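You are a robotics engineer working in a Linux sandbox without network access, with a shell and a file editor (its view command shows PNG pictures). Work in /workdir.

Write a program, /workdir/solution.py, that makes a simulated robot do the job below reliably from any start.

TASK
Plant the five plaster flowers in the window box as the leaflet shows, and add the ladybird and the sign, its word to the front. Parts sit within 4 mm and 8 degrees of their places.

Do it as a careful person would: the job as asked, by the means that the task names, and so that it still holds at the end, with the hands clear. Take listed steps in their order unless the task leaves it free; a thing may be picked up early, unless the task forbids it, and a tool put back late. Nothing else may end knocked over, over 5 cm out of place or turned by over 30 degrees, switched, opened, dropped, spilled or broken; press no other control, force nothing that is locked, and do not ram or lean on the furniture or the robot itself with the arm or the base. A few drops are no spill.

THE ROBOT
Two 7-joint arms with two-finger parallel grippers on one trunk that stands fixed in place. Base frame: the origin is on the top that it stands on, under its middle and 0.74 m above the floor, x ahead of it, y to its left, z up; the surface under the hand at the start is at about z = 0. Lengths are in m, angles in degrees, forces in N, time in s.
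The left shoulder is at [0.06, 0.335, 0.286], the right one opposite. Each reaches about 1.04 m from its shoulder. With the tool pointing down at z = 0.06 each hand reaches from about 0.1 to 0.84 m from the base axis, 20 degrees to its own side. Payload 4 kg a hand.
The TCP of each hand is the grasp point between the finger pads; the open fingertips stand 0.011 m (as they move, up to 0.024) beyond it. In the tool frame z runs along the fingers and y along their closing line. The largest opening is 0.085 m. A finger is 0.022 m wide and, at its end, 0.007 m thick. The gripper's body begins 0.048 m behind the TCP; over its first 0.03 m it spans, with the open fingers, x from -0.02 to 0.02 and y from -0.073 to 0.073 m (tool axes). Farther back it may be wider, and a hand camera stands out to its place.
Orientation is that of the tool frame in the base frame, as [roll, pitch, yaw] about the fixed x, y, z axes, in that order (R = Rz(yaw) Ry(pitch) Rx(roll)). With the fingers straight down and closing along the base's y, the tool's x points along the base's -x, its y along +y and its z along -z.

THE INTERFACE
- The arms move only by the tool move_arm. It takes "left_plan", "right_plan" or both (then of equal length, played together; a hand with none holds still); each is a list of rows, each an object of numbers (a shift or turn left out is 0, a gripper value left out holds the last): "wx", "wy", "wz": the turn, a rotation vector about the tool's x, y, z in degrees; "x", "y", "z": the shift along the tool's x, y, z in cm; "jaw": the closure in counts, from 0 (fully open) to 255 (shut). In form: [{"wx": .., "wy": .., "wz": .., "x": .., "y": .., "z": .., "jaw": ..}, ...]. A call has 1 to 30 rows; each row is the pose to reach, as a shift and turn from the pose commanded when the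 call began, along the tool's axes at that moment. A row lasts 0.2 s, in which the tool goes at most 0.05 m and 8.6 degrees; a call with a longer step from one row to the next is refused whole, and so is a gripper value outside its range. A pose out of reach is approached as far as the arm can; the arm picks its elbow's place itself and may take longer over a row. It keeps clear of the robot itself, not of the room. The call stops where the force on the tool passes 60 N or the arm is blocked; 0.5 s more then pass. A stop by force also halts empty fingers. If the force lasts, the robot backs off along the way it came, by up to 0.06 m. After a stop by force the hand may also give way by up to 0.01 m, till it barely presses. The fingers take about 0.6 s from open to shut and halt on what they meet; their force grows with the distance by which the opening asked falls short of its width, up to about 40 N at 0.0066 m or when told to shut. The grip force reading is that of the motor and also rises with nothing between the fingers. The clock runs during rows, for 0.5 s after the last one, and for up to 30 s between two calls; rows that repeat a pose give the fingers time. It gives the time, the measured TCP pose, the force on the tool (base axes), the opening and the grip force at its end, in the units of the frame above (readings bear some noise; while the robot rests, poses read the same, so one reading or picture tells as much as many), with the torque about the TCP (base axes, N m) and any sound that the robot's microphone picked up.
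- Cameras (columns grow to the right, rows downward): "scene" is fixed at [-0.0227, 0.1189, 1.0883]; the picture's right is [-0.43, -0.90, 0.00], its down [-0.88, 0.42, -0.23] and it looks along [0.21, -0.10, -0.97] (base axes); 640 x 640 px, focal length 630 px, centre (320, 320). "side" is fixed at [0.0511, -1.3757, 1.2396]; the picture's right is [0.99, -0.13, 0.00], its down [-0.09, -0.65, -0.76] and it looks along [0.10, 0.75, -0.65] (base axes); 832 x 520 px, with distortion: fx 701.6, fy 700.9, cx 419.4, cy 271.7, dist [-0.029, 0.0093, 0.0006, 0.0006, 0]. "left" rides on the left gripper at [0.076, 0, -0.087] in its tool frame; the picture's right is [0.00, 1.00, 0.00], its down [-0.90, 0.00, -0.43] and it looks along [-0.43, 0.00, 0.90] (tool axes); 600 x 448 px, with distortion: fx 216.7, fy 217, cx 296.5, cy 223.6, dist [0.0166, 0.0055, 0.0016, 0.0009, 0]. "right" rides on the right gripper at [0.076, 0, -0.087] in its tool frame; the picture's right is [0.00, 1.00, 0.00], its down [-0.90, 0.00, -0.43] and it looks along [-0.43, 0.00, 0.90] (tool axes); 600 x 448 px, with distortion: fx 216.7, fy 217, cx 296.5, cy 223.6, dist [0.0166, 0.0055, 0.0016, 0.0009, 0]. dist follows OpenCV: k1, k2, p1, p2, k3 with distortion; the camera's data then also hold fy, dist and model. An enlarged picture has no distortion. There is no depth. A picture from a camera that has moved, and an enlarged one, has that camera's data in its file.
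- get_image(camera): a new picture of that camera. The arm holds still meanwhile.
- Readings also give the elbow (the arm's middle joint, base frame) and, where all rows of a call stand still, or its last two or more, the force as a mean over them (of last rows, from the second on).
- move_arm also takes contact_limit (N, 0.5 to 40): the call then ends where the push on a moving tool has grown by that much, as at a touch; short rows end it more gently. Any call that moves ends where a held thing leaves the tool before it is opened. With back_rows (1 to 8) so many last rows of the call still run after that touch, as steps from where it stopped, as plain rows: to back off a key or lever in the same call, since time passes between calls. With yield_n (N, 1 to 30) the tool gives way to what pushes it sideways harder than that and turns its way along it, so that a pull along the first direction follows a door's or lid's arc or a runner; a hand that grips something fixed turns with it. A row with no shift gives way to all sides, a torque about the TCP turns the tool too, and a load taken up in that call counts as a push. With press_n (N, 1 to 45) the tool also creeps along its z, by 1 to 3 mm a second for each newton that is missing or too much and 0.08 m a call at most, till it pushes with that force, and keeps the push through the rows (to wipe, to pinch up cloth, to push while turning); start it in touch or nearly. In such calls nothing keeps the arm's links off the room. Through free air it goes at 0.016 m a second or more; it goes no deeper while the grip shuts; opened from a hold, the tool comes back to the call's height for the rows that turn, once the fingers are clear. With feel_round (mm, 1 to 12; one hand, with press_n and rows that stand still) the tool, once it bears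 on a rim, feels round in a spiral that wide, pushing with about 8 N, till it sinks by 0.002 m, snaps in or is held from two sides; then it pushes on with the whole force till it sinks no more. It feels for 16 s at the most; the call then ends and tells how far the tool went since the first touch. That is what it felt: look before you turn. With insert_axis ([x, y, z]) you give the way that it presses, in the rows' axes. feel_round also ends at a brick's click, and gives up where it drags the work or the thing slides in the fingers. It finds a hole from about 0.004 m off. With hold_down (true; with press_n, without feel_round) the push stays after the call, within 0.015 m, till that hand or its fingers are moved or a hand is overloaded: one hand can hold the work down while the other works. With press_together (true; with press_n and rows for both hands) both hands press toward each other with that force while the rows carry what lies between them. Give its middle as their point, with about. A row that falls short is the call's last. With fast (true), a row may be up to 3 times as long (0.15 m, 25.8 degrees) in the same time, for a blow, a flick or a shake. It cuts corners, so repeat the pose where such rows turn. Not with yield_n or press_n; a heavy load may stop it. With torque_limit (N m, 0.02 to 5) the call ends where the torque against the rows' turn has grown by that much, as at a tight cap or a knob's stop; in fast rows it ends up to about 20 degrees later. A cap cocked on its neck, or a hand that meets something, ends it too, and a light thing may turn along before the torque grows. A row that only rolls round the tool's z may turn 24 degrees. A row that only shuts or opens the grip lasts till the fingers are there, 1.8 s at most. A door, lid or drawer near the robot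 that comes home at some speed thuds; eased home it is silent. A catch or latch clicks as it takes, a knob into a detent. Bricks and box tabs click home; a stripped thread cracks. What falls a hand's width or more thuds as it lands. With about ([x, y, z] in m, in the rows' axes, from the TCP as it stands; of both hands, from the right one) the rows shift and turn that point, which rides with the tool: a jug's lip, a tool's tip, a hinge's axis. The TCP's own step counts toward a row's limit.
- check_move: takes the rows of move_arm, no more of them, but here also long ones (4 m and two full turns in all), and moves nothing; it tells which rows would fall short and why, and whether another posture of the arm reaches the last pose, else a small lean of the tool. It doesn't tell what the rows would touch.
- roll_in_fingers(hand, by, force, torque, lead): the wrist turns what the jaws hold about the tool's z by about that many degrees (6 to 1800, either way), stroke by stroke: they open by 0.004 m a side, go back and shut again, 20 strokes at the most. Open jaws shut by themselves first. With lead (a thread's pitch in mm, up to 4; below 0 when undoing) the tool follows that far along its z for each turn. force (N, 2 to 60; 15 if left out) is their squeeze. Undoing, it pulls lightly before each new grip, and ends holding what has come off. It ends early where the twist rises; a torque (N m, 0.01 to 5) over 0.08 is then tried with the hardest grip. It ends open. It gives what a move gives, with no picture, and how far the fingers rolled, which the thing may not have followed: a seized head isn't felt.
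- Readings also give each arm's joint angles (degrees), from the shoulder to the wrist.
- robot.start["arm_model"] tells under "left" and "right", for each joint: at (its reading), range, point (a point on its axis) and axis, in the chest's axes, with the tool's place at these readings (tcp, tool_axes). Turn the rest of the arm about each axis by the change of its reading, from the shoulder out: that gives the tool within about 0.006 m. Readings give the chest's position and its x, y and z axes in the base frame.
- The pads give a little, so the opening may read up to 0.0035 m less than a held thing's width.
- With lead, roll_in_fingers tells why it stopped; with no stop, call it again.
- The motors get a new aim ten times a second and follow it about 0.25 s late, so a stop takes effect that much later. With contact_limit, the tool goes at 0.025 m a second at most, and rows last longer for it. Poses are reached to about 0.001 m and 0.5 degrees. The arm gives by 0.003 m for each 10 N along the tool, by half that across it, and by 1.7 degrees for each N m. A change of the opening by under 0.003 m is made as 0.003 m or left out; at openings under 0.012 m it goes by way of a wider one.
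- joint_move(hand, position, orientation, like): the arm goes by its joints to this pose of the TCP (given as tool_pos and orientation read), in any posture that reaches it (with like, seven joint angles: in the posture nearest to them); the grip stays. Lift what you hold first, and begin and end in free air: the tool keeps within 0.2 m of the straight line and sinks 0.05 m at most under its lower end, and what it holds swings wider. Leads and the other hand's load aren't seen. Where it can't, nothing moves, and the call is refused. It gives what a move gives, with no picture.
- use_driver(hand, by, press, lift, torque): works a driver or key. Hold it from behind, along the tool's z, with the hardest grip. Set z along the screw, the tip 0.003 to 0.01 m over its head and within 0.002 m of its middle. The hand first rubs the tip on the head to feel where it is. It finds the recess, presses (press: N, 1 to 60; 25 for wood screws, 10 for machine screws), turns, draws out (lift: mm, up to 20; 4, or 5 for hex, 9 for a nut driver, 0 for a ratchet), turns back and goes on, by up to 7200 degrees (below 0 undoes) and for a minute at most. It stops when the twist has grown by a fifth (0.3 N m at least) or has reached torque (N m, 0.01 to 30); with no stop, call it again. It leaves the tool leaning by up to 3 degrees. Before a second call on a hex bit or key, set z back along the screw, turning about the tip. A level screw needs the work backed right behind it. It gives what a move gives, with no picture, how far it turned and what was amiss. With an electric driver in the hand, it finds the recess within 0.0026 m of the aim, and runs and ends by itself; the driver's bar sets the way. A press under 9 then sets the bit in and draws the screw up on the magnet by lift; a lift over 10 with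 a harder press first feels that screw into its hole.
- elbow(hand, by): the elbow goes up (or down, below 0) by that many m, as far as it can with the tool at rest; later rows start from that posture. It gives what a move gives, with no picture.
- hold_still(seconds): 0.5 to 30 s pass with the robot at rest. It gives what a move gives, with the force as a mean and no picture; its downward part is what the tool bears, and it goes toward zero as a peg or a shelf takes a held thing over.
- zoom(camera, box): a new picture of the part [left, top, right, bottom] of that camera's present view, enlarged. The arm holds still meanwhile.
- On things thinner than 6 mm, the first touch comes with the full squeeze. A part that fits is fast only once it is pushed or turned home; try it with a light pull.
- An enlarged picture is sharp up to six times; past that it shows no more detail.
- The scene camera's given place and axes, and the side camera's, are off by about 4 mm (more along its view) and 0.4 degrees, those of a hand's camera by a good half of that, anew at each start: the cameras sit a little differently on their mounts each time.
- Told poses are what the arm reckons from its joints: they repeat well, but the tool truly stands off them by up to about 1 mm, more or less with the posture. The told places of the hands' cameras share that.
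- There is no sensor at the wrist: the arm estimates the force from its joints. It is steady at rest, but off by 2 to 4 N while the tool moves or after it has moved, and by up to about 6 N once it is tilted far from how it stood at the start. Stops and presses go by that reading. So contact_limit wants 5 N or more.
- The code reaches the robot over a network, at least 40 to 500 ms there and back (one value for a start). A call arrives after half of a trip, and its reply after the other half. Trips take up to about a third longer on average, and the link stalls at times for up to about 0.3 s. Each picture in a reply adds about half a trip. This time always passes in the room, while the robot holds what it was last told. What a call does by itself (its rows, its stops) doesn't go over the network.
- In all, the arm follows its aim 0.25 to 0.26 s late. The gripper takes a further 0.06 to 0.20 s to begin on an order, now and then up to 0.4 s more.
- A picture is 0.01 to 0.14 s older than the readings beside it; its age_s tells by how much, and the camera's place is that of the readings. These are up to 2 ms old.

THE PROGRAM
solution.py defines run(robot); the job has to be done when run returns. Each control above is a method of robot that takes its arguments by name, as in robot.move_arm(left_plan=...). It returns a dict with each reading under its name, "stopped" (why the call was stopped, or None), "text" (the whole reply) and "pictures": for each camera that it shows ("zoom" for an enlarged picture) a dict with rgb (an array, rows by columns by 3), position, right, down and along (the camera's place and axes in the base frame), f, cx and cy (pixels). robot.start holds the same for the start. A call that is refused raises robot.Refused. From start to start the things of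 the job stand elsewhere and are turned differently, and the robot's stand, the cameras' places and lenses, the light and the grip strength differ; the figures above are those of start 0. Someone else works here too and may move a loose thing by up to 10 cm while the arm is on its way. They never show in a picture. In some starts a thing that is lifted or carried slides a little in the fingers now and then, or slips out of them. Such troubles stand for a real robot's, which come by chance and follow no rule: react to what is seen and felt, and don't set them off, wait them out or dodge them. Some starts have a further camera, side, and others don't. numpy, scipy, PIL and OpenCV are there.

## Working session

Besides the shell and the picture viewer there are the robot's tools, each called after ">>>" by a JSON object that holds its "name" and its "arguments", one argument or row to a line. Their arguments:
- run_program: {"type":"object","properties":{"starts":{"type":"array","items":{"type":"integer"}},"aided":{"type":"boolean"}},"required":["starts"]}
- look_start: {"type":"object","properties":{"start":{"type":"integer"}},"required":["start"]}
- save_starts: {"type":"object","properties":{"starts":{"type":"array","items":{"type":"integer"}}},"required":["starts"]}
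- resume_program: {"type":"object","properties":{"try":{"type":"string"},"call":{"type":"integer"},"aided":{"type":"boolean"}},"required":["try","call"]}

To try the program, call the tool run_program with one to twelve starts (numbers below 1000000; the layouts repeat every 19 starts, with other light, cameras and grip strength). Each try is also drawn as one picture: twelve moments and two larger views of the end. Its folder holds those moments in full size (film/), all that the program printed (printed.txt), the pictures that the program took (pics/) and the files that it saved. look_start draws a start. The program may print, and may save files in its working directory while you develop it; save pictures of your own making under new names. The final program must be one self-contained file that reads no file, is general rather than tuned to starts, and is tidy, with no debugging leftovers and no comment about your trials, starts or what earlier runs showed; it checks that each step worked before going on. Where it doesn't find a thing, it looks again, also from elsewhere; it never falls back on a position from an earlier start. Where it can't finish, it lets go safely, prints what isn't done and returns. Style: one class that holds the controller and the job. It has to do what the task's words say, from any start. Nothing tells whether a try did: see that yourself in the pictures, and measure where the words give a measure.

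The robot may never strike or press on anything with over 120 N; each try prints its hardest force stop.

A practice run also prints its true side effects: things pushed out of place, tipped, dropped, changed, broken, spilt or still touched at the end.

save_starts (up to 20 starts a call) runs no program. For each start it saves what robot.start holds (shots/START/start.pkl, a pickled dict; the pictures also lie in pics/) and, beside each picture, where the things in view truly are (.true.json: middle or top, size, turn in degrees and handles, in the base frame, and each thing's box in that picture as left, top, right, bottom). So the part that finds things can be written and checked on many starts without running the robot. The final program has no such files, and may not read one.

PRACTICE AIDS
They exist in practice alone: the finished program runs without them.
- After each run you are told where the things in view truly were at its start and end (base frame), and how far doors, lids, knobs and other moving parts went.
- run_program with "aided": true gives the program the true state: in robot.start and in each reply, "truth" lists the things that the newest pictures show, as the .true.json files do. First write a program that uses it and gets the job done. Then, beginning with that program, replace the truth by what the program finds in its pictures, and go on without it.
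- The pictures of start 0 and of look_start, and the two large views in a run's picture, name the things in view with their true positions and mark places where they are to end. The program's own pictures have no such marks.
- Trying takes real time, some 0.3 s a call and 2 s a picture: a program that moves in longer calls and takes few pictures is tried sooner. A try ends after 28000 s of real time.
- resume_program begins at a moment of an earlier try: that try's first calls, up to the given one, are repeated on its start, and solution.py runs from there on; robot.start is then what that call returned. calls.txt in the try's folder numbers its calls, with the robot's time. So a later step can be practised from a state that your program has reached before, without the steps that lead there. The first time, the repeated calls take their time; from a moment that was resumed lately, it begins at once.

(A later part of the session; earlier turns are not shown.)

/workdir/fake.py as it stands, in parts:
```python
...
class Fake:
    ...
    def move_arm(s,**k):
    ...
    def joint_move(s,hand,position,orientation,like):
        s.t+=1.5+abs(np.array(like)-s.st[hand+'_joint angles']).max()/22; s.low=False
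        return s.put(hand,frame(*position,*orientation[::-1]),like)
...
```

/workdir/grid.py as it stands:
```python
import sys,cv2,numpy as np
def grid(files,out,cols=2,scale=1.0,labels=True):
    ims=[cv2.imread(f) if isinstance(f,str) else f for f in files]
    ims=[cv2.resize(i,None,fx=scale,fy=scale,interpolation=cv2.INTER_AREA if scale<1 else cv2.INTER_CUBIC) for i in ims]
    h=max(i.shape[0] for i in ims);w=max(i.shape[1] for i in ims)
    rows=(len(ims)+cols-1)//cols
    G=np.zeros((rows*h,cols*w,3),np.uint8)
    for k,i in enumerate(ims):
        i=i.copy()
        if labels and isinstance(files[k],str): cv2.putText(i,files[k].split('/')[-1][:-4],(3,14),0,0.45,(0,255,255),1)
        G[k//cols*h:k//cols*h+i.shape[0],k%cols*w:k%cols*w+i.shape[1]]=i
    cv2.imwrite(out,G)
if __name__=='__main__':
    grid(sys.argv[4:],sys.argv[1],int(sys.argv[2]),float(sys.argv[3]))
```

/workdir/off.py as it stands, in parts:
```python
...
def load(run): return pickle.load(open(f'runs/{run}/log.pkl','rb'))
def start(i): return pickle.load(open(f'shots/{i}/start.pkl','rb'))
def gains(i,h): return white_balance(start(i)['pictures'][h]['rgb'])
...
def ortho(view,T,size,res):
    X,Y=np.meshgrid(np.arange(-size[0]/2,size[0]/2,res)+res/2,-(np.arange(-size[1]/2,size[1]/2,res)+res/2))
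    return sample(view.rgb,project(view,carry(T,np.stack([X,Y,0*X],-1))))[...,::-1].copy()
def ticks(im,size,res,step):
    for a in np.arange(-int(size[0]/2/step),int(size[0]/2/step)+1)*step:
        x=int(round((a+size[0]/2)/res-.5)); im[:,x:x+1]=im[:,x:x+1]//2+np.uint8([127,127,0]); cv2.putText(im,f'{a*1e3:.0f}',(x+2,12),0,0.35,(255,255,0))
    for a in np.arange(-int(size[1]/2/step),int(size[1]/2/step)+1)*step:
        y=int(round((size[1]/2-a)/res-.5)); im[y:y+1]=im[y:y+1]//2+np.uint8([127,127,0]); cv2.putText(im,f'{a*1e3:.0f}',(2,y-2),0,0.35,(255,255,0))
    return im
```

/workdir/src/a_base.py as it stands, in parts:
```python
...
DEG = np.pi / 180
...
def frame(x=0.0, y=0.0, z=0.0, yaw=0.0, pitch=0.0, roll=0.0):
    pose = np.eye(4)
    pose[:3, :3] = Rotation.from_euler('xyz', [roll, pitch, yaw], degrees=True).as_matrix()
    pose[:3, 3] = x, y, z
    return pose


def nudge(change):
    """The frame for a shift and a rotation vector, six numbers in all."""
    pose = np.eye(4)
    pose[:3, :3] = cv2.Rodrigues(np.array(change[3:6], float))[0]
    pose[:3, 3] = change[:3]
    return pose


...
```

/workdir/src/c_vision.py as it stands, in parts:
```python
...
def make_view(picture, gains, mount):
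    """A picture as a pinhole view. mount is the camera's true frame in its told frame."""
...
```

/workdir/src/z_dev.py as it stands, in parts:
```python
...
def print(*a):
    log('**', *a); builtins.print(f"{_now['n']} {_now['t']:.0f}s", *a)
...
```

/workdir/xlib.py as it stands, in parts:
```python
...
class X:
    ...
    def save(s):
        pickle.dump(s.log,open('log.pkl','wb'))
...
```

View /workdir/v/a.png

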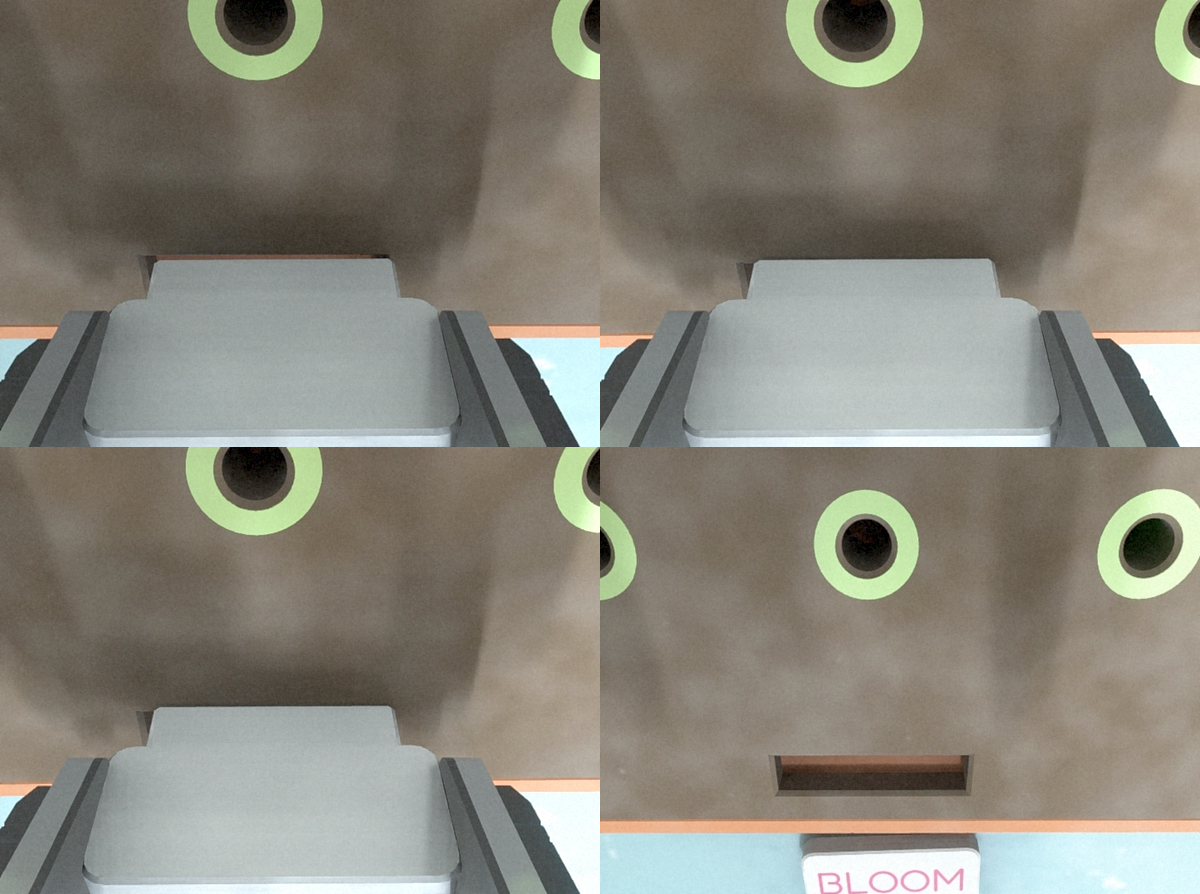

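```bash
cd /workdir && grep -n "calibrated\|measure sign" runs/009_start6/log.txt; tail -3 runs/012_start6/calls.txt; cat > e7.py <<'EOF'
import numpy as np, cv2
from scipy.spatial.transform import Rotation as R
def run(robot):
    def jm(x,y,z,yaw,pitch=0):
        r=robot.joint_move(hand='left',position=[x,y,z],orientation=[180,pitch,yaw],like=[45,20,0,95,0,60,-45-yaw]); print(r['left_tool_pos'],r['left_orientation'])
    robot.move_arm(left_plan=[{'z':-4,'jaw':0},{'z':-7}])
    for x,y,z,yaw in [(.23,.095,.12,0),(.23,.095,.085,0),(.28,.02,.12,90),(.28,.17,.12,-90),(.28,.095,.15,0)]:
        jm(x,y,z,yaw)
        robot.get_image(camera='left')
        robot.zoom(camera='left',box=[200,40,400,190])
        robot.zoom(camera='left',box=[200,120,400,270])
EOF
cp e7.py solution.py; cat off.py
```

```text
9:   9   27.5 calibrated left 4 (3.1 -2.1 2.8 | 0.2 0.0 -0.0) [365.1 35.7 0.0 y-90.6 lean0.0]
15:  18   58.6 calibrated right 4 (-0.8 1.0 -0.3 | -0.0 -0.0 -0.0) [365.1 36.3 0.0 y-90.8 lean0.0]
50:  58  123.4 measure sign True [270.8 311.4 23.0 y-78.6 lean0.0] (-0.3 0.5 0.0 | 0.0 0.0 0.4) [0.87, 0.85, 0.84]
84 157.3 s move_arm
85 158.6 s move_arm
86 158.7 s zoom
import pickle,numpy as np,cv2,os
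exec(open('src/a_base.py').read()); exec(open('src/b_shapes.py').read()); exec(open('src/c_vision.py').read()); exec(open('src/d_arm.py').read())
np.set_printoptions(precision=3,suppress=True,linewidth=170)
from grid import grid
def load(run): return pickle.load(open(f'runs/{run}/log.pkl','rb'))
def start(i): return pickle.load(open(f'shots/{i}/start.pkl','rb'))
def gains(i,h): return white_balance(start(i)['pictures'][h]['rgb'])
def toolpose(st,h): return frame(*st[h+'_tool_pos'],*st[h+'_orientation'][::-1])
def overlay(view,items,scale=1):
    im=view.rgb[...,::-1].copy()
    im=cv2.resize(im,None,fx=scale,fy=scale,interpolation=cv2.INTER_CUBIC)
    for shape,T,col in items:
        sp,n,_=border(view,shape,inv(view.pose)@T,col)
        for p in (sp+.5)*scale-.5: cv2.circle(im,tuple(np.int32(p*16)),12,(255,0,255) if col not in('pink','purple','red') else (0,255,255),-1,cv2.LINE_AA,4)
    return im
def ortho(view,T,size,res):
    X,Y=np.meshgrid(np.arange(-size[0]/2,size[0]/2,res)+res/2,-(np.arange(-size[1]/2,size[1]/2,res)+res/2))
    return sample(view.rgb,project(view,carry(T,np.stack([X,Y,0*X],-1))))[...,::-1].copy()
def ticks(im,size,res,step):
    for a in np.arange(-int(size[0]/2/step),int(size[0]/2/step)+1)*step:
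        x=int(round((a+size[0]/2)/res-.5)); im[:,x:x+1]=im[:,x:x+1]//2+np.uint8([127,127,0]); cv2.putText(im,f'{a*1e3:.0f}',(x+2,12),0,0.35,(255,255,0))
    for a in np.arange(-int(size[1]/2/step),int(size[1]/2/step)+1)*step:
        y=int(round((size[1]/2-a)/res-.5)); im[y:y+1]=im[y:y+1]//2+np.uint8([127,127,0]); cv2.putText(im,f'{a*1e3:.0f}',(2,y-2),0,0.35,(255,255,0))
    return im
```

>>> {"name": "resume_program", "arguments": {
  "try": "012_start6",
  "call": 86
}}

```text
start 6: the program ran to its end; ended at 186 s after 21 calls; force stops 0; side effects: none; picture: runs/013_start6/film.png
truly, at the start (base frame, m): plaster planter middle [0.365, 0.036, 0.023], turned -91.0 degrees; short stem middle [0.32, 0.322, 0.052], turned -79.0 degrees; leaf pair middle [0.48, 0.028, 0.007], turned 19.0 degrees; yellow daisy head middle [0.155, 0.036, 0.011], turned -17.0 degrees; medium stem middle [0.42, 0.305, 0.065], turned -79.0 degrees; leaf pair middle [0.474, 0.133, 0.007], turned 165.0 degrees; purple bud head middle [0.408, -0.195, 0.012], turned 173.0 degrees; long stem middle [0.407, 0.374, 0.078], turned -79.0 degrees; leaf pair middle [0.234, -0.259, 0.007], turned 31.0 degrees; red rose head middle [0.22, -0.178, 0.012], turned 139.0 degrees; medium stem middle [0.358, 0.365, 0.065], turned -79.0 degrees; leaf pair middle [0.165, -0.077, 0.007], turned -128.0 degrees; blue star flower head middle [0.471, -0.316, 0.011], turned 57.0 degrees; short stem middle [0.371, 0.296, 0.052], turned -79.0 degrees; leaf pair middle [0.164, 0.153, 0.007], turned -32.0 degrees; pink daisy head middle [0.586, -0.282, 0.011], turned -94.0 degrees
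truly, at the end (base frame, m): plaster planter middle [0.365, 0.036, 0.023], turned -91.0 degrees; short stem middle [0.32, 0.321, 0.052], turned -79.0 degrees; leaf pair middle [0.48, 0.028, 0.007], turned 19.0 degrees; yellow daisy head middle [0.155, 0.036, 0.011], turned -17.0 degrees; medium stem middle [0.42, 0.305, 0.065], turned -79.0 degrees; purple bud head middle [0.408, -0.195, 0.012], turned 173.0 degrees; long stem middle [0.407, 0.374, 0.078], turned -79.0 degrees; leaf pair middle [0.234, -0.259, 0.007], turned 31.0 degrees; red rose head middle [0.22, -0.178, 0.012], turned 139.0 degrees; leaf pair middle [0.165, -0.077, 0.007], turned -128.0 degrees; blue star flower head middle [0.471, -0.316, 0.011], turned 57.0 degrees; short stem middle [0.371, 0.295, 0.052], turned -79.0 degrees; leaf pair middle [0.164, 0.153, 0.007], turned -32.0 degrees; pink daisy head middle [0.586, -0.282, 0.011], turned -94.0 degrees; little sign middle [0.257, 0.092, 0.005], turned -88.0 degrees; painted ladybird middle [0.334, -0.051, 0.05], turned -87.0 degrees
[0.2303, 0.0949, 0.1203] [179.8, -0.1, 0.0]
[0.2302, 0.0949, 0.0846] [179.9, 0.0, 0.1]
[0.2797, 0.0198, 0.12] [-179.9, 0.2, 90.1]
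[0.2801, 0.1699, 0.1198] [-179.9, 0.1, -89.9]
[0.2803, 0.0951, 0.15] [-180.0, 0.1, 0.1]
```

```bash
cd /workdir && ls runs/013_start6/pics | grep png | tr '\n' ' '; python -c "
from PIL import Image
import numpy as np,glob
fs=sorted(glob.glob('runs/013_start6/pics/*zoom.png'))[-10:]
a=[np.array(Image.open(f).convert('RGB').resize((400,298))) for f in fs]+[np.zeros((298,400,3),np.uint8)]*2
Image.fromarray(np.vstack([np.hstack(a[k:k+4]) for k in (0,4,8)])).save('v/a.png')"; cat runs/013_start6/pics/$(ls runs/013_start6/pics | grep zoom.json | tail -1)
```

```text
110_zoom.png 113_left.png 114_zoom.png 115_zoom.png 118_left.png 119_zoom.png 120_zoom.png 122_left.png 123_zoom.png 124_zoom.png 127_left.png 128_zoom.png 129_zoom.png 131_left.png 132_zoom.png 133_zoom.png {"position": [0.3558, 0.094, 0.2378], "right": [0.0001, -1.0, -0.0001], "down": [-0.9017, -0.0001, 0.4324], "along": [-0.4324, -0.0, -0.9017], "f": 647.8, "cx": 289.9, "cy": 308.5, "age_s": 0.025}
```

View /workdir/v/a.png

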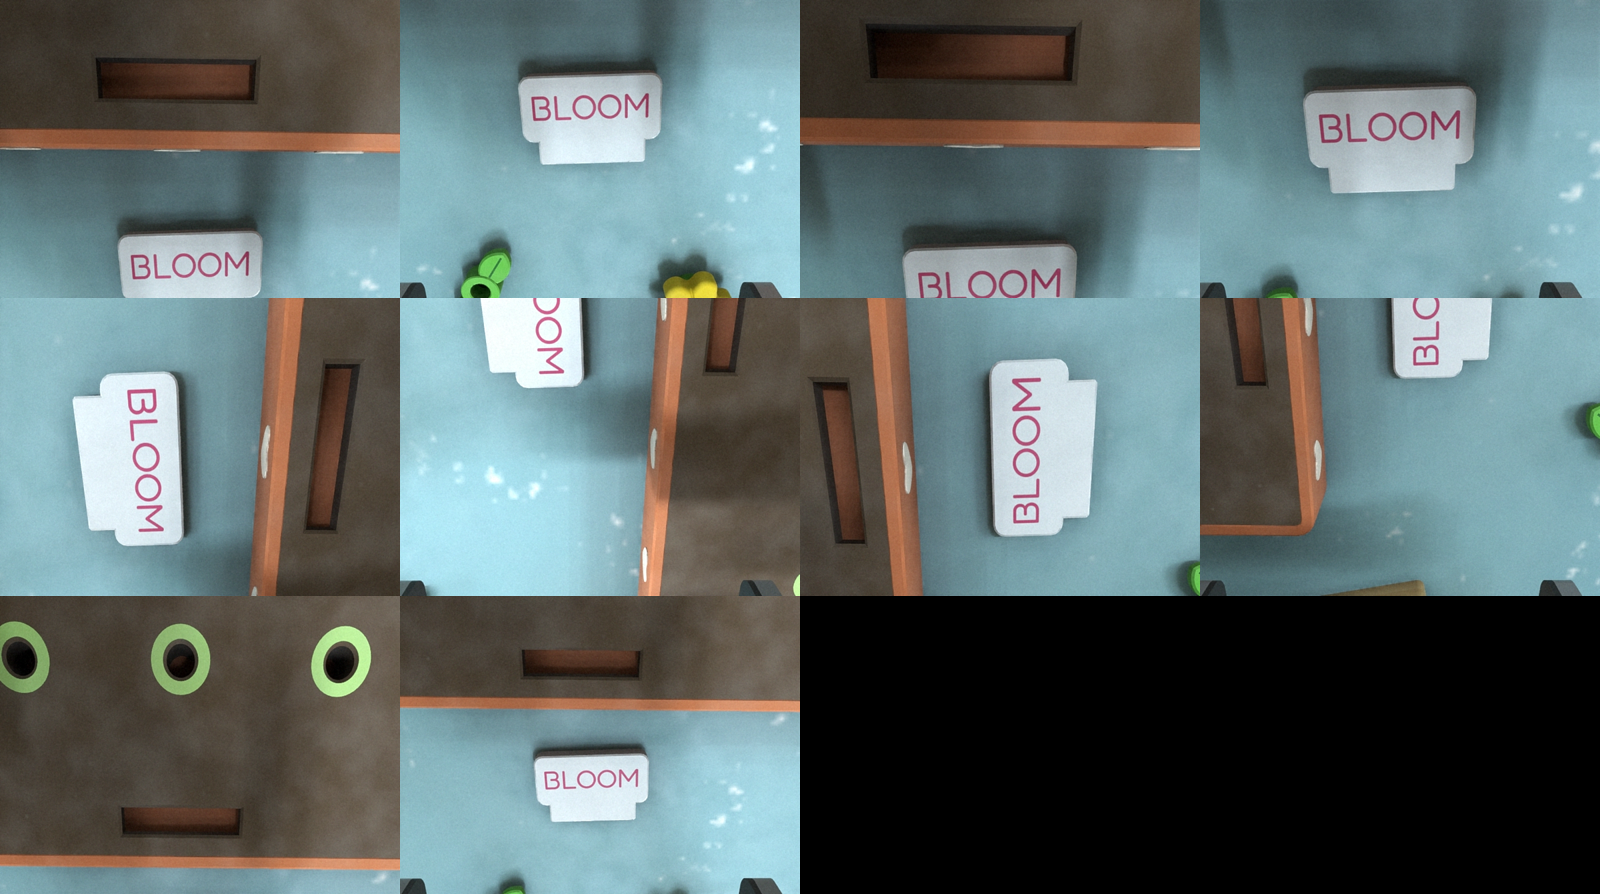

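```bash
cd /workdir && cat >> off.py <<'EOF'
import json
from PIL import Image
def pic(run,name):
    d=json.load(open(f'runs/{run}/pics/{name}.json')); d['rgb']=np.array(Image.open(f'runs/{run}/pics/{name}.png').convert('RGB')); return d
EOF
cat > m9.py <<'EOF'
exec(open('off.py').read())
M=nudge([.0031,-.0021,.0028,.2*DEG,0,0]); G=gains(6,'left')
V={n:make_view(pic('013_start6',n+'_zoom'),G,M) for n in ('114','115','119','120','123','128','132','133')}
T=frame(.257,.092,.010,-88); sz=(.08,.056); res=.00015
a=[ticks(ortho(V[n],T,sz,res),sz,res,.005) for n in ('120','123','128')]
T=frame(.3651,.0357,0,-90.6)@frame(-.06,-.0357,.04); sz2=(.08,.056)
b=[ticks(np.uint8(255*(ortho(V[n],T,sz2,res)/255)**.6),sz2,res,.005) for n in ('119','123','128')]
cv2.imwrite('v/a.png',np.vstack([np.hstack(a),np.hstack(b)]))
EOF
python m9.py
```

```text
(no output)
```

View /workdir/v/a.png

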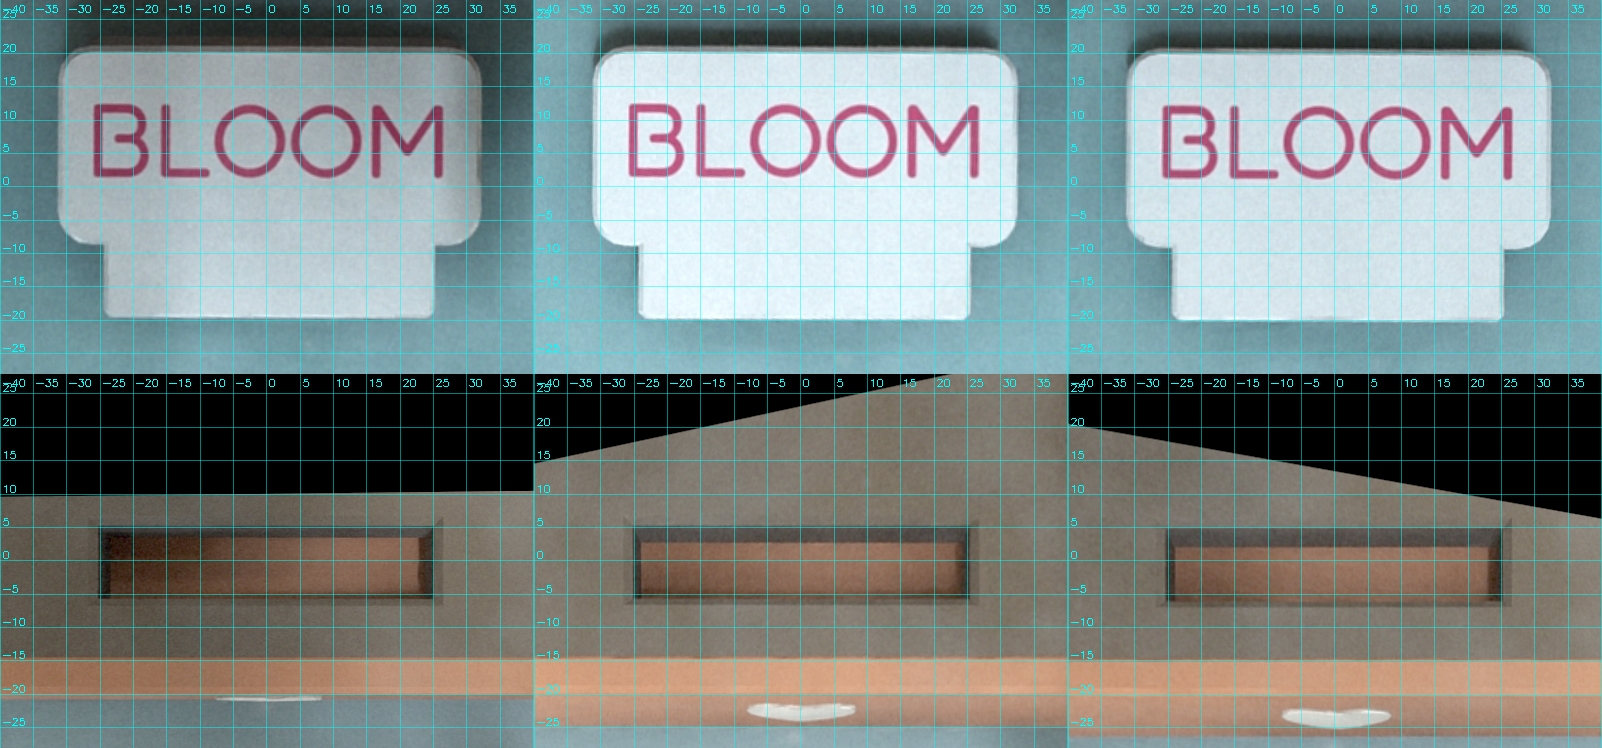

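```bash
cd /workdir && cat > e7.py <<'EOF'
def run(robot):
    f=open('log.txt','w')
    for box in ([200,120,400,270],[100,0,500,300]):
        r=robot.zoom(camera='left',box=box)
        for t in (r['truth']['things'] if isinstance(r['truth'],dict) else r['truth']): print(t,file=f)
        print(file=f)
    for x in (100,250,400):
      for y in (100,250):
        r=robot.zoom(camera='scene',box=[x,y,x+170,y+170])
        for t in (r['truth']['things'] if isinstance(r['truth'],dict) else r['truth']):
            if 'sign' in t['name'] or 'lady' in t['name']: print(t,file=f)
EOF
cp e7.py solution.py; sed -n '16,50p' runs/009_start6/log.txt | sed 's/ q \[[^]]*\]//; s/left joints.*//; s/right joints.*//' | cut -c1-250 | grep -v " mv \| jm "
```

```text
  21   69.4 spot rack True [342.5 325.0 0.0 y-79.0 lean0.0]
  34   69.4 scan scene ['ladybird[345.3 -203.0 -0.0 y-86.9 lean0.0]', 'yellow daisy[155.4 36.3 0.0 y43.4 lean0.0]', 'purple bud[405.4 -194.8 -0.0 y172.6 lean0.0]', 'red rose[220.6 -175.3 0.0 y139.0 lean0.0]', 'blue star[471.4 -315.8 -0.0 y-14.7 lean0
  34   69.4 ===== ladybird x 88 cpu 12
  34   69.4 plan 1.12 ('right', '[345.3 -202.9 27.7 y3.1 lean0.0]', 'w 31 tight 0.00')
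  37   87.4 measure ladybird True [346.5 -204.0 -0.0 y-87.4 lean0.0] (1.1 1.2 0.0 | 0.0 0.0 -0.6) [0.97, 0.97, 0.96, 0.42]
  38   89.2     jaw r [ 344.5 -203.1   97.4] [-179.8, 0.0, 3.4] F [0.0, -0.5, -1.2] w 45.2 0.1 
  39   93.0     feel r [ 346.7 -204.    27.6] [-179.8, 0.1, 2.4] F [1.3, -1.3, -0.3] w 45.2 0.0 
  40   94.7     jaw r [ 346.7 -204.    27.6] [-179.8, 0.1, 2.4] F [1.2, -1.3, -0.2] w 30.7 32.2 
  42   96.9 plan 0.80 ('right', '[334.5 -51.1 67.6 y-0.9 lean0.2]', 'w 31 tight 0.77')
  46  102.4 load (0.8 0.8 -1.6 | 0.2 0.1 0.1) tool axes (-0.7 -0.8 -1.6 | -0.1 -0.2 0.1) [0.98]
  46  102.4 place [334.3 -51.7 39.3 y-90.7 lean0.0] planter [365.1 36.4 0.0 y-90.7 lean0.0] rel (0.6 -0.0 -0.7 | 0.0 0.0 0.1) [1.0, 1.0]
  47  106.0     feel r [335.1 -51.6  79.9] [-179.7, 0.1, -1.2] F [1.4, -0.7, -0.2] w 30.7 32.4 
  48  108.5     feel r [334.6 -51.   70.4] [179.8, 0.1, -0.7] F [2.0, -1.7, 0.0] w 30.7 32.1 
  48  108.5 LOWER True off (0.2 0.9 1.9 | 0.2 -0.3 0.2) early 0.0
  49  108.5 stands True [0.4]
  50  109.8     jaw r [334.6 -50.9  70.4] [179.7, 0.1, -0.7] F [2.0, -1.3, 0.0] w 44.7 0.2 
  53  112.2 measure ladybird True [334.2 -51.6 39.3 y-91.4 lean0.0] (-0.1 -0.2 -0.0 | 0.0 0.0 -0.7) [0.99, 0.99, 0.99, 0.47]
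  53  112.2 done ladybird (0.6 -0.3 -0.7 | 0.0 0.0 -0.7)
  53  112.2 ===== sign x -60 cpu 15
  53  112.2 plan 2.72 ('left', '[272.4 311.4 59.7 y11.0 lean15.0]', 'w 64 tight 1.00')
  58  123.4 measure sign True [270.8 311.4 23.0 y-78.6 lean0.0] (-0.3 0.5 0.0 | 0.0 0.0 0.4) [0.87, 0.85, 0.84]
```

>>> {"name": "resume_program", "arguments": {
  "try": "009_start6",
  "call": 57,
  "aided": true
}}

```text
start 6: the program ran to its end; ended at 125 s after 8 calls; force stops 0; side effects: none; picture: runs/014_start6/film.png
truly, at the start (base frame, m): plaster planter middle [0.365, 0.036, 0.023], turned -91.0 degrees; short stem middle [0.32, 0.322, 0.052], turned -79.0 degrees; leaf pair middle [0.48, 0.028, 0.007], turned 19.0 degrees; yellow daisy head middle [0.155, 0.036, 0.011], turned -17.0 degrees; medium stem middle [0.42, 0.305, 0.065], turned -79.0 degrees; leaf pair middle [0.474, 0.133, 0.007], turned 165.0 degrees; purple bud head middle [0.408, -0.195, 0.012], turned 173.0 degrees; long stem middle [0.407, 0.374, 0.078], turned -79.0 degrees; leaf pair middle [0.234, -0.259, 0.007], turned 31.0 degrees; red rose head middle [0.22, -0.178, 0.012], turned 139.0 degrees; medium stem middle [0.358, 0.365, 0.065], turned -79.0 degrees; leaf pair middle [0.165, -0.077, 0.007], turned -128.0 degrees; blue star flower head middle [0.471, -0.316, 0.011], turned 57.0 degrees; short stem middle [0.371, 0.296, 0.052], turned -79.0 degrees; leaf pair middle [0.164, 0.153, 0.007], turned -32.0 degrees; pink daisy head middle [0.586, -0.282, 0.011], turned -94.0 degrees
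truly, at the end (base frame, m): plaster planter middle [0.365, 0.036, 0.023], turned -91.0 degrees; short stem middle [0.32, 0.322, 0.052], turned -79.0 degrees; leaf pair middle [0.48, 0.028, 0.007], turned 19.0 degrees; yellow daisy head middle [0.155, 0.036, 0.011], turned -17.0 degrees; medium stem middle [0.42, 0.305, 0.065], turned -79.0 degrees; leaf pair middle [0.474, 0.133, 0.007], turned 165.0 degrees; purple bud head middle [0.408, -0.195, 0.012], turned 173.0 degrees; long stem middle [0.407, 0.374, 0.078], turned -79.0 degrees; leaf pair middle [0.234, -0.259, 0.007], turned 31.0 degrees; red rose head middle [0.22, -0.178, 0.012], turned 139.0 degrees; medium stem middle [0.358, 0.365, 0.065], turned -79.0 degrees; leaf pair middle [0.165, -0.077, 0.007], turned -128.0 degrees; blue star flower head middle [0.471, -0.316, 0.011], turned 57.0 degrees; short stem middle [0.371, 0.296, 0.052], turned -79.0 degrees; leaf pair middle [0.164, 0.153, 0.007], turned -32.0 degrees; pink daisy head middle [0.586, -0.282, 0.011], turned -94.0 degrees
```

```bash
cd /workdir && cat runs/014_start6/log.txt | cut -c1-260
```

```text
{'name': 'plaster planter', 'centre': [0.365, 0.036, 0.023], 'size': [0.3, 0.112, 0.046], 'yaw': -91.0, 'tilt': 0, 'foot_top_z': [0.0, 0.046]}
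{'name': 'short stem', 'centre': [0.32, 0.322, 0.052], 'size': [0.016, 0.016, 0.088], 'yaw': -79.0, 'tilt': 0, 'foot_top_z': [0.008, 0.096]}
{'name': 'leaf pair', 'centre': [0.48, 0.028, 0.007], 'size': [0.056, 0.021, 0.013], 'yaw': 19.0, 'tilt': 0, 'foot_top_z': [0.0, 0.013]}
{'name': 'yellow daisy head', 'centre': [0.155, 0.036, 0.011], 'size': [0.042, 0.039, 0.023], 'yaw': -17.0, 'tilt': 0, 'foot_top_z': [0.0, 0.023]}
{'name': 'medium stem', 'centre': [0.42, 0.305, 0.065], 'size': [0.016, 0.016, 0.114], 'yaw': -79.0, 'tilt': 0, 'foot_top_z': [0.008, 0.122]}
{'name': 'leaf pair', 'centre': [0.474, 0.133, 0.007], 'size': [0.056, 0.021, 0.013], 'yaw': 165.0, 'tilt': 0, 'foot_top_z': [0.0, 0.013]}
{'name': 'purple bud head', 'centre': [0.408, -0.195, 0.012], 'size': [0.04, 0.044, 0.024], 'yaw': 173.0, 'tilt': 0, 'foot_top_z': [0.0, 0.024]}
{'name': 'long stem', 'centre': [0.407, 0.374, 0.078], 'size': [0.016, 0.016, 0.14], 'yaw': -79.0, 'tilt': 0, 'foot_top_z': [0.008, 0.148]}
{'name': 'leaf pair', 'centre': [0.234, -0.259, 0.007], 'size': [0.056, 0.021, 0.013], 'yaw': 31.0, 'tilt': 0, 'foot_top_z': [0.0, 0.013]}
{'name': 'red rose head', 'centre': [0.22, -0.178, 0.012], 'size': [0.04, 0.039, 0.024], 'yaw': 139.0, 'tilt': 0, 'foot_top_z': [0.0, 0.024]}
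{'name': 'medium stem', 'centre': [0.358, 0.365, 0.065], 'size': [0.016, 0.016, 0.114], 'yaw': -79.0, 'tilt': 0, 'foot_top_z': [0.008, 0.122]}
{'name': 'leaf pair', 'centre': [0.165, -0.077, 0.007], 'size': [0.056, 0.021, 0.013], 'yaw': -128.0, 'tilt': 0, 'foot_top_z': [0.0, 0.013]}
{'name': 'blue star flower head', 'centre': [0.471, -0.316, 0.011], 'size': [0.041, 0.039, 0.022], 'yaw': 57.0, 'tilt': 0, 'foot_top_z': [0.0, 0.023]}
{'name': 'short stem', 'centre': [0.371, 0.296, 0.052], 'size': [0.016, 0.016, 0.088], 'yaw': -79.0, 'tilt': 0, 'foot_top_z': [0.008, 0.096]}
{'name': 'leaf pair', 'centre': [0.164, 0.153, 0.007], 'size': [0.056, 0.021, 0.013], 'yaw': -32.0, 'tilt': 0, 'foot_top_z': [0.0, 0.013]}
{'name': 'pink daisy head', 'centre': [0.586, -0.282, 0.011], 'size': [0.042, 0.039, 0.023], 'yaw': -94.0, 'tilt': 0, 'foot_top_z': [0.0, 0.023]}

{'name': 'plaster planter', 'centre': [0.365, 0.036, 0.023], 'size': [0.3, 0.112, 0.046], 'yaw': -91.0, 'tilt': 0, 'foot_top_z': [0.0, 0.046]}
{'name': 'short stem', 'centre': [0.32, 0.322, 0.052], 'size': [0.016, 0.016, 0.088], 'yaw': -79.0, 'tilt': 0, 'foot_top_z': [0.008, 0.096]}
{'name': 'leaf pair', 'centre': [0.48, 0.028, 0.007], 'size': [0.056, 0.021, 0.013], 'yaw': 19.0, 'tilt': 0, 'foot_top_z': [0.0, 0.013]}
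{'name': 'yellow daisy head', 'centre': [0.155, 0.036, 0.011], 'size': [0.042, 0.039, 0.023], 'yaw': -17.0, 'tilt': 0, 'foot_top_z': [0.0, 0.023]}
{'name': 'medium stem', 'centre': [0.42, 0.305, 0.065], 'size': [0.016, 0.016, 0.114], 'yaw': -79.0, 'tilt': 0, 'foot_top_z': [0.008, 0.122]}
{'name': 'leaf pair', 'centre': [0.474, 0.133, 0.007], 'size': [0.056, 0.021, 0.013], 'yaw': 165.0, 'tilt': 0, 'foot_top_z': [0.0, 0.013]}
{'name': 'purple bud head', 'centre': [0.408, -0.195, 0.012], 'size': [0.04, 0.044, 0.024], 'yaw': 173.0, 'tilt': 0, 'foot_top_z': [0.0, 0.024]}
{'name': 'long stem', 'centre': [0.407, 0.374, 0.078], 'size': [0.016, 0.016, 0.14], 'yaw': -79.0, 'tilt': 0, 'foot_top_z': [0.008, 0.148]}
{'name': 'leaf pair', 'centre': [0.234, -0.259, 0.007], 'size': [0.056, 0.021, 0.013], 'yaw': 31.0, 'tilt': 0, 'foot_top_z': [0.0, 0.013]}
{'name': 'red rose head', 'centre': [0.22, -0.178, 0.012], 'size': [0.04, 0.039, 0.024], 'yaw': 139.0, 'tilt': 0, 'foot_top_z': [0.0, 0.024]}
{'name': 'medium stem', 'centre': [0.358, 0.365, 0.065], 'size': [0.016, 0.016, 0.114], 'yaw': -79.0, 'tilt': 0, 'foot_top_z': [0.008, 0.122]}
{'name': 'leaf pair', 'centre': [0.165, -0.077, 0.007], 'size': [0.056, 0.021, 0.013], 'yaw': -128.0, 'tilt': 0, 'foot_top_z': [0.0, 0.013]}
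{'name': 'blue star flower head', 'centre': [0.471, -0.316, 0.011], 'size': [0.041, 0.039, 0.022], 'yaw': 57.0, 'tilt': 0, 'foot_top_z': [0.0, 0.023]}
{'name': 'short stem', 'centre': [0.371, 0.296, 0.052], 'size': [0.016, 0.016, 0.088], 'yaw': -79.0, 'tilt': 0, 'foot_top_z': [0.008, 0.096]}
{'name': 'leaf pair', 'centre': [0.164, 0.153, 0.007], 'size': [0.056, 0.021, 0.013], 'yaw': -32.0, 'tilt': 0, 'foot_top_z': [0.0, 0.013]}
{'name': 'pink daisy head', 'centre': [0.586, -0.282, 0.011], 'size': [0.042, 0.039, 0.023], 'yaw': -94.0, 'tilt': 0, 'foot_top_z': [0.0, 0.023]}
```

```bash
cd /workdir && cat > e7.py <<'EOF'
def run(robot):
    f=open('log.txt','w')
    def tell(r):
        ts=r['truth']['things'] if isinstance(r['truth'],dict) else r['truth']
        print(len(ts),file=f)
        for t in ts:
            if 'sign' in t['name'] or 'lady' in t['name']: print(t,file=f)
    if robot.start['time']>100:
        tell(robot.get_image(camera='left'))
        robot.move_arm(left_plan=[{'z':-4},{'z':-8}])
        for yaw in (100,190,280):
            robot.joint_move(hand='left',position=[.271,.311,.19],orientation=[180,0,yaw])
            tell(robot.get_image(camera='left')); robot.zoom(camera='left',box=[200,60,400,210])
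    else:
        tell(robot.get_image(camera='right'))
        robot.move_arm(right_plan=[{'z':-4},{'z':-5}])
        for yaw in (-90,-180,90):
            robot.joint_move(hand='right',position=[.3465,-.204,.09],orientation=[180,0,yaw])
            tell(robot.get_image(camera='right')); robot.zoom(camera='right',box=[240,140,360,230])
EOF
cp e7.py solution.py; grep -ln "lady" *.py; ls runs/005_start14/pics | head -3
```

```text
a4.py
e3.py
e4.py
e7.py
fake.py
m5.py
m6.py
m7.py
solution.py
t2.py
000_left.json
000_left.png
000_right.json
```

>>> {"name": "resume_program", "arguments": {
  "try": "009_start6",
  "call": 60,
  "aided": true
}}

```text
start 6: the program ran to its end; ended at 153 s after 11 calls; force stops 0; side effects: none; picture: runs/015_start6/film.png
truly, at the start (base frame, m): plaster planter middle [0.365, 0.036, 0.023], turned -91.0 degrees; short stem middle [0.32, 0.322, 0.052], turned -79.0 degrees; leaf pair middle [0.48, 0.028, 0.007], turned 19.0 degrees; yellow daisy head middle [0.155, 0.036, 0.011], turned -17.0 degrees; medium stem middle [0.42, 0.305, 0.065], turned -79.0 degrees; leaf pair middle [0.474, 0.133, 0.007], turned 165.0 degrees; purple bud head middle [0.408, -0.195, 0.012], turned 173.0 degrees; long stem middle [0.407, 0.374, 0.078], turned -79.0 degrees; leaf pair middle [0.234, -0.259, 0.007], turned 31.0 degrees; red rose head middle [0.22, -0.178, 0.012], turned 139.0 degrees; medium stem middle [0.358, 0.365, 0.065], turned -79.0 degrees; leaf pair middle [0.165, -0.077, 0.007], turned -128.0 degrees; blue star flower head middle [0.471, -0.316, 0.011], turned 57.0 degrees; short stem middle [0.371, 0.296, 0.052], turned -79.0 degrees; leaf pair middle [0.164, 0.153, 0.007], turned -32.0 degrees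; pink daisy head middle [0.586, -0.282, 0.011], turned -94.0 degrees
truly, at the end (base frame, m): plaster planter middle [0.365, 0.036, 0.023], turned -91.0 degrees; short stem middle [0.32, 0.322, 0.052], turned -79.0 degrees; leaf pair middle [0.48, 0.028, 0.007], turned 19.0 degrees; yellow daisy head middle [0.155, 0.036, 0.011], turned -17.0 degrees; medium stem middle [0.42, 0.305, 0.065], turned -79.0 degrees; leaf pair middle [0.474, 0.133, 0.007], turned 165.0 degrees; purple bud head middle [0.408, -0.195, 0.012], turned 173.0 degrees; long stem middle [0.407, 0.374, 0.078], turned -79.0 degrees; leaf pair middle [0.234, -0.259, 0.007], turned 31.0 degrees; red rose head middle [0.22, -0.178, 0.012], turned 139.0 degrees; medium stem middle [0.358, 0.365, 0.065], turned -79.0 degrees; leaf pair middle [0.165, -0.077, 0.007], turned -128.0 degrees; blue star flower head middle [0.471, -0.316, 0.011], turned 57.0 degrees; short stem middle [0.371, 0.296, 0.052], turned -79.0 degrees; leaf pair middle [0.164, 0.153, 0.007], turned -32.0 degrees; pink daisy head middle [0.586, -0.282, 0.011], turned -94.0 degrees
```

>>> {"name": "resume_program", "arguments": {
  "try": "009_start6",
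  "call": 39,
  "aided": true
}}

```text
start 6: the program ran to its end; ended at 113 s after 11 calls; force stops 0; side effects: none; picture: runs/016_start6/film.png
truly, at the start (base frame, m): plaster planter middle [0.365, 0.036, 0.023], turned -91.0 degrees; short stem middle [0.32, 0.322, 0.052], turned -79.0 degrees; leaf pair middle [0.48, 0.028, 0.007], turned 19.0 degrees; yellow daisy head middle [0.155, 0.036, 0.011], turned -17.0 degrees; medium stem middle [0.42, 0.305, 0.065], turned -79.0 degrees; leaf pair middle [0.474, 0.133, 0.007], turned 165.0 degrees; purple bud head middle [0.408, -0.195, 0.012], turned 173.0 degrees; long stem middle [0.407, 0.374, 0.078], turned -79.0 degrees; leaf pair middle [0.234, -0.259, 0.007], turned 31.0 degrees; red rose head middle [0.22, -0.178, 0.012], turned 139.0 degrees; medium stem middle [0.358, 0.365, 0.065], turned -79.0 degrees; leaf pair middle [0.165, -0.077, 0.007], turned -128.0 degrees; blue star flower head middle [0.471, -0.316, 0.011], turned 57.0 degrees; short stem middle [0.371, 0.296, 0.052], turned -79.0 degrees; leaf pair middle [0.164, 0.153, 0.007], turned -32.0 degrees; pink daisy head middle [0.586, -0.282, 0.011], turned -94.0 degrees
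truly, at the end (base frame, m): plaster planter middle [0.365, 0.036, 0.023], turned -91.0 degrees; short stem middle [0.32, 0.322, 0.052], turned -79.0 degrees; leaf pair middle [0.48, 0.028, 0.007], turned 19.0 degrees; yellow daisy head middle [0.155, 0.036, 0.011], turned -17.0 degrees; medium stem middle [0.42, 0.305, 0.065], turned -79.0 degrees; leaf pair middle [0.474, 0.133, 0.007], turned 165.0 degrees; purple bud head middle [0.408, -0.195, 0.012], turned 173.0 degrees; long stem middle [0.407, 0.374, 0.078], turned -79.0 degrees; leaf pair middle [0.182, -0.279, 0.007], turned 35.0 degrees; red rose head middle [0.22, -0.178, 0.012], turned 139.0 degrees; medium stem middle [0.358, 0.365, 0.065], turned -79.0 degrees; leaf pair middle [0.165, -0.077, 0.007], turned -128.0 degrees; blue star flower head middle [0.471, -0.316, 0.011], turned 57.0 degrees; short stem middle [0.371, 0.296, 0.052], turned -79.0 degrees; leaf pair middle [0.164, 0.153, 0.007], turned -32.0 degrees; pink daisy head middle [0.586, -0.282, 0.011], turned -94.0 degrees
```

```bash
cd /workdir && cat runs/015_start6/log.txt runs/016_start6/log.txt | cut -c1-260; ls runs/015_start6/pics runs/016_start6/pics | grep png
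```

```text
16
{'name': 'little sign', 'centre': [0.271, 0.312, 0.045], 'size': [0.064, 0.01, 0.041], 'yaw': -79.0, 'tilt': 0, 'foot_top_z': [0.024, 0.065]}
16
16
16
16
16
16
16
081_left.png
085_left.png
086_zoom.png
088_left.png
089_zoom.png
092_left.png
093_zoom.png
054_right.png
057_right.png
059_zoom.png
061_right.png
062_zoom.png
065_right.png
066_zoom.png
```

```bash
cd /workdir && cat a4.py | head -40; echo ------; cat m7.py | head -40; ls pics | head
```

```text
from vis import *
from grid import grid
L=load('005_start14')
cal={}
for h in ('left','right'):
    vs=[V(l['pic']) for l in L if l['tag']=='cal'+h]
    x=calibrate(vs,[0.294,0.152],-87,free=True,verbose=False); print(h,x[:3]*1e3,np.degrees(x[3:6]),x[6:8],np.degrees(x[8]),x[9:]); cal[h]=x
pickle.dump(cal,open('cal14.pkl','wb'))
g=lambda t:[V(l['pic'],cal[l['hand']][:6]) for l in L if l['tag']==t]
im=g('leaflet')[1].rgb
# plan view corners
src=np.float32([[112,97],[530,95],[531,251],[109,252]]); dst=np.float32([[1500,560],[0,560],[0,0],[1500,0]])+25
cv2.imwrite('v/a.png',cv2.warpPerspective(im,cv2.getPerspectiveTransform(src,dst),(1550,610),flags=cv2.INTER_CUBIC)[...,::-1])
Ls=np.array([0.39,0.494,0]); a=np.radians(-116); R=np.array([[np.cos(a),-np.sin(a),0],[np.sin(a),np.cos(a),0],[0,0,1]])
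RK=Ls+R@[0.035,-0.07,0]
ims=[]
for z in (0.03,0.036): ims+=[v.ortho(RK,-116,(0.16,0.24),0.0005,z)[...,::-1] for v in g('rack')]
grid(ims,'v/b.png',4)
x=cal['right']; v=g('socket')[0]; a=x[8]; C=np.array([x[6]-np.sin(a)*0.022,x[7]+np.cos(a)*0.022,x[9]])
print(circle(v,C,0.0113,0.002),circle(v,C,0.0067,0.001,1),circle(v,C-[0,0,0.0012],0.0055,0.0008,1))
ims=[v.ortho([0.257,-0.111],0,(0.06,0.06),0.0002,0.012)[...,::-1] for v in g('lady')]
grid(ims,'v/c.png',4)
------
from m4 import *
ims=[]
p=pickle.load(open('lady.pkl','rb')); off=np.array([0,-1.05])
o=rosette(p[:20])-off; a=np.arctan2(o[:,1],o[:,0])%(2*np.pi); r=np.interp(np.arange(20)*18*DEG,a,norm(o,axis=1),period=2*np.pi); print(r.round(1).tolist())
dots=p[26:].reshape(5,3)-np.r_[0,off]; print(dots.round(1).tolist())
o=rosette(r); LADY=solid(loft('black',o,0,7),loft('red',o,7,13,(15.3,.955),(18.5,.7)),*[loft('black',circle(*d),19.3) for d in dots])
B=np.array([[8,5],[11,6.9],[15,8],[19,7.8],[23,6.2],[26,3.5],[28.2,0]]); B=np.r_[B*[1,-1],B[-2::-1]]
LEAF=solid(loft('green',circle(10.5),(0,.9),1,12.4,(13,.95)),*[loft('green',B*s,6.7,11.1) for s in(1,-1)])
# leaflet
l=[l for l in L5 if l['tag']=='leaflet'][1]; a=l['pic']['rgb'][::-1,::-1].copy()
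v=make_view(l['pic'],gains(14,'right'),np.eye(4)); m=(likeness(v,'white')<.5)[::-1,::-1].astype(np.uint8)
n,lab,st,_=cv2.connectedComponentsWithStats(m); k=max(range(1,n),key=lambda k:st[k,4]*(st[k,2]>380)*(st[k,3]<200)); c=max(cv2.findContours((lab==k).astype(np.uint8),0,1)[0],key=len)[:,0].astype(float)
x,y,w,h=st[k,:4]; lines=[]
for sel in ((abs(c[:,1]-y)<10)&(abs(c[:,0]-x-w/2)<w*.45),(abs(c[:,0]-x-w)<12)&(abs(c[:,1]-y-h/2)<h*.4),(abs(c[:,1]-y-h)<10)&(abs(c[:,0]-x-w/2)<w*.45),(abs(c[:,0]-x)<12)&(abs(c[:,1]-y-h/2)<h*.4)):
    d=cv2.fitLine(np.float32(c[sel]),cv2.DIST_L1,0,.01,.01).ravel(); lines.append(np.cross([d[2],d[3],1],[d[2]+d[0],d[3]+d[1],1]))
cor=[np.cross(lines[i-1],lines[i]) for i in range(4)]; cor=np.float32([q[:2]/q[2] for q in cor])
res=1/6; W,Hh=1860,720; dst=np.float32([[-150.3,-55.8],[150.3,-55.8],[150.3,55.8],[-150.3,55.8]])/res+np.float32([W/2,Hh/2])
im=cv2.warpPerspective(a,cv2.getPerspectiveTransform(cor,dst),(W,Hh),flags=cv2.INTER_CUBIC)
fv=make_view(dict(rgb=im,f=60000.,cx=W/2+.5,cy=Hh/2+.5,right=[1,0,0],down=[0,-1,0],along=[0,0,-1],position=[0,0,10.02]),np.ones(3),np.eye(4))
x,c=refine([(fv,LADY,'red')],lambda x:[inv(fv.pose)@frame(.0878,-.0296)@nudge([x[0],x[1],0,0,0,x[2]])],[.003,.003,.3],.002); print('lady',x[:2]*1e3,x[2]/DEG,c)
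cv2.imwrite('v/b.png',overlay(fv,[(LADY,frame(.0878,-.0296),'red')]+[(LEAF,frame(x,.022,0,y),'green') for x,y in zip(np.arange(-2,3)*.06,(35,38,40,35,40))]))
# rack
def stem(L,at=(0,0),z=0): return [loft('green',circle(5,*at),z,z+42.3),loft('green',circle(8,*at),z+42.3,z+52.3),loft('green',circle(5,*at),z+52.3,z+L)]
t=[t for t in truth(14) if t['name'].startswith('long')][0]; T=frame(*t['centre'][:2],0,t['yaw'])@frame(.035,-.072)
V=[make_view(l['pic'],gains(14,'left'),cal[14,'left'][0]) for l in L5 if l['tag'] in('rack','sign')]
def sign(L,z,at=(0,0)):
    s=lambda w:np.array([w/L,1]); o=oblong(L,10)
    m,r=loft('white',o,(z+12,s(L-10)),(z+13.5,s(L-3)),z+17,z+37,(z+40.5,s(L-3)),(z+42,s(L-10))); return m,r+np.r_[at,0]*MM
def rack(p):
    S=[loft('wood',oblong(*p[:4]),0,p[4])]
    for k,L in enumerate((140,114,114,88,88)): S+=[loft('green',circle(5,*p[5+2*k:7+2*k]),p[4],50.3)]+stem(L,p[5+2*k:7+2*k],8)[1:]
    return solid(*S,sign(p[15],p[16],p[17:19]))
p=[140,200,0,0,35,-35,72,-35,22,35,72,35,22,0,-23,63,23,0,-73]
obs=[dict(view=v,T=T,cols=['wood','green','white'],spread=[.002,.002,.0003,.002,.002,.02],tag='t') for v in V]
p,S=bundle(rack,p,[5,5,3,3,2]+[.001,.001]+[.5]*8+[1,2,2,2],obs,8)
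for o in obs: ims.append(overlay(o['view'],[(S,o['T']@nudge(o['x']),c) for c in o['cols']]))
grid(ims,'v/a.png',3,1)
```

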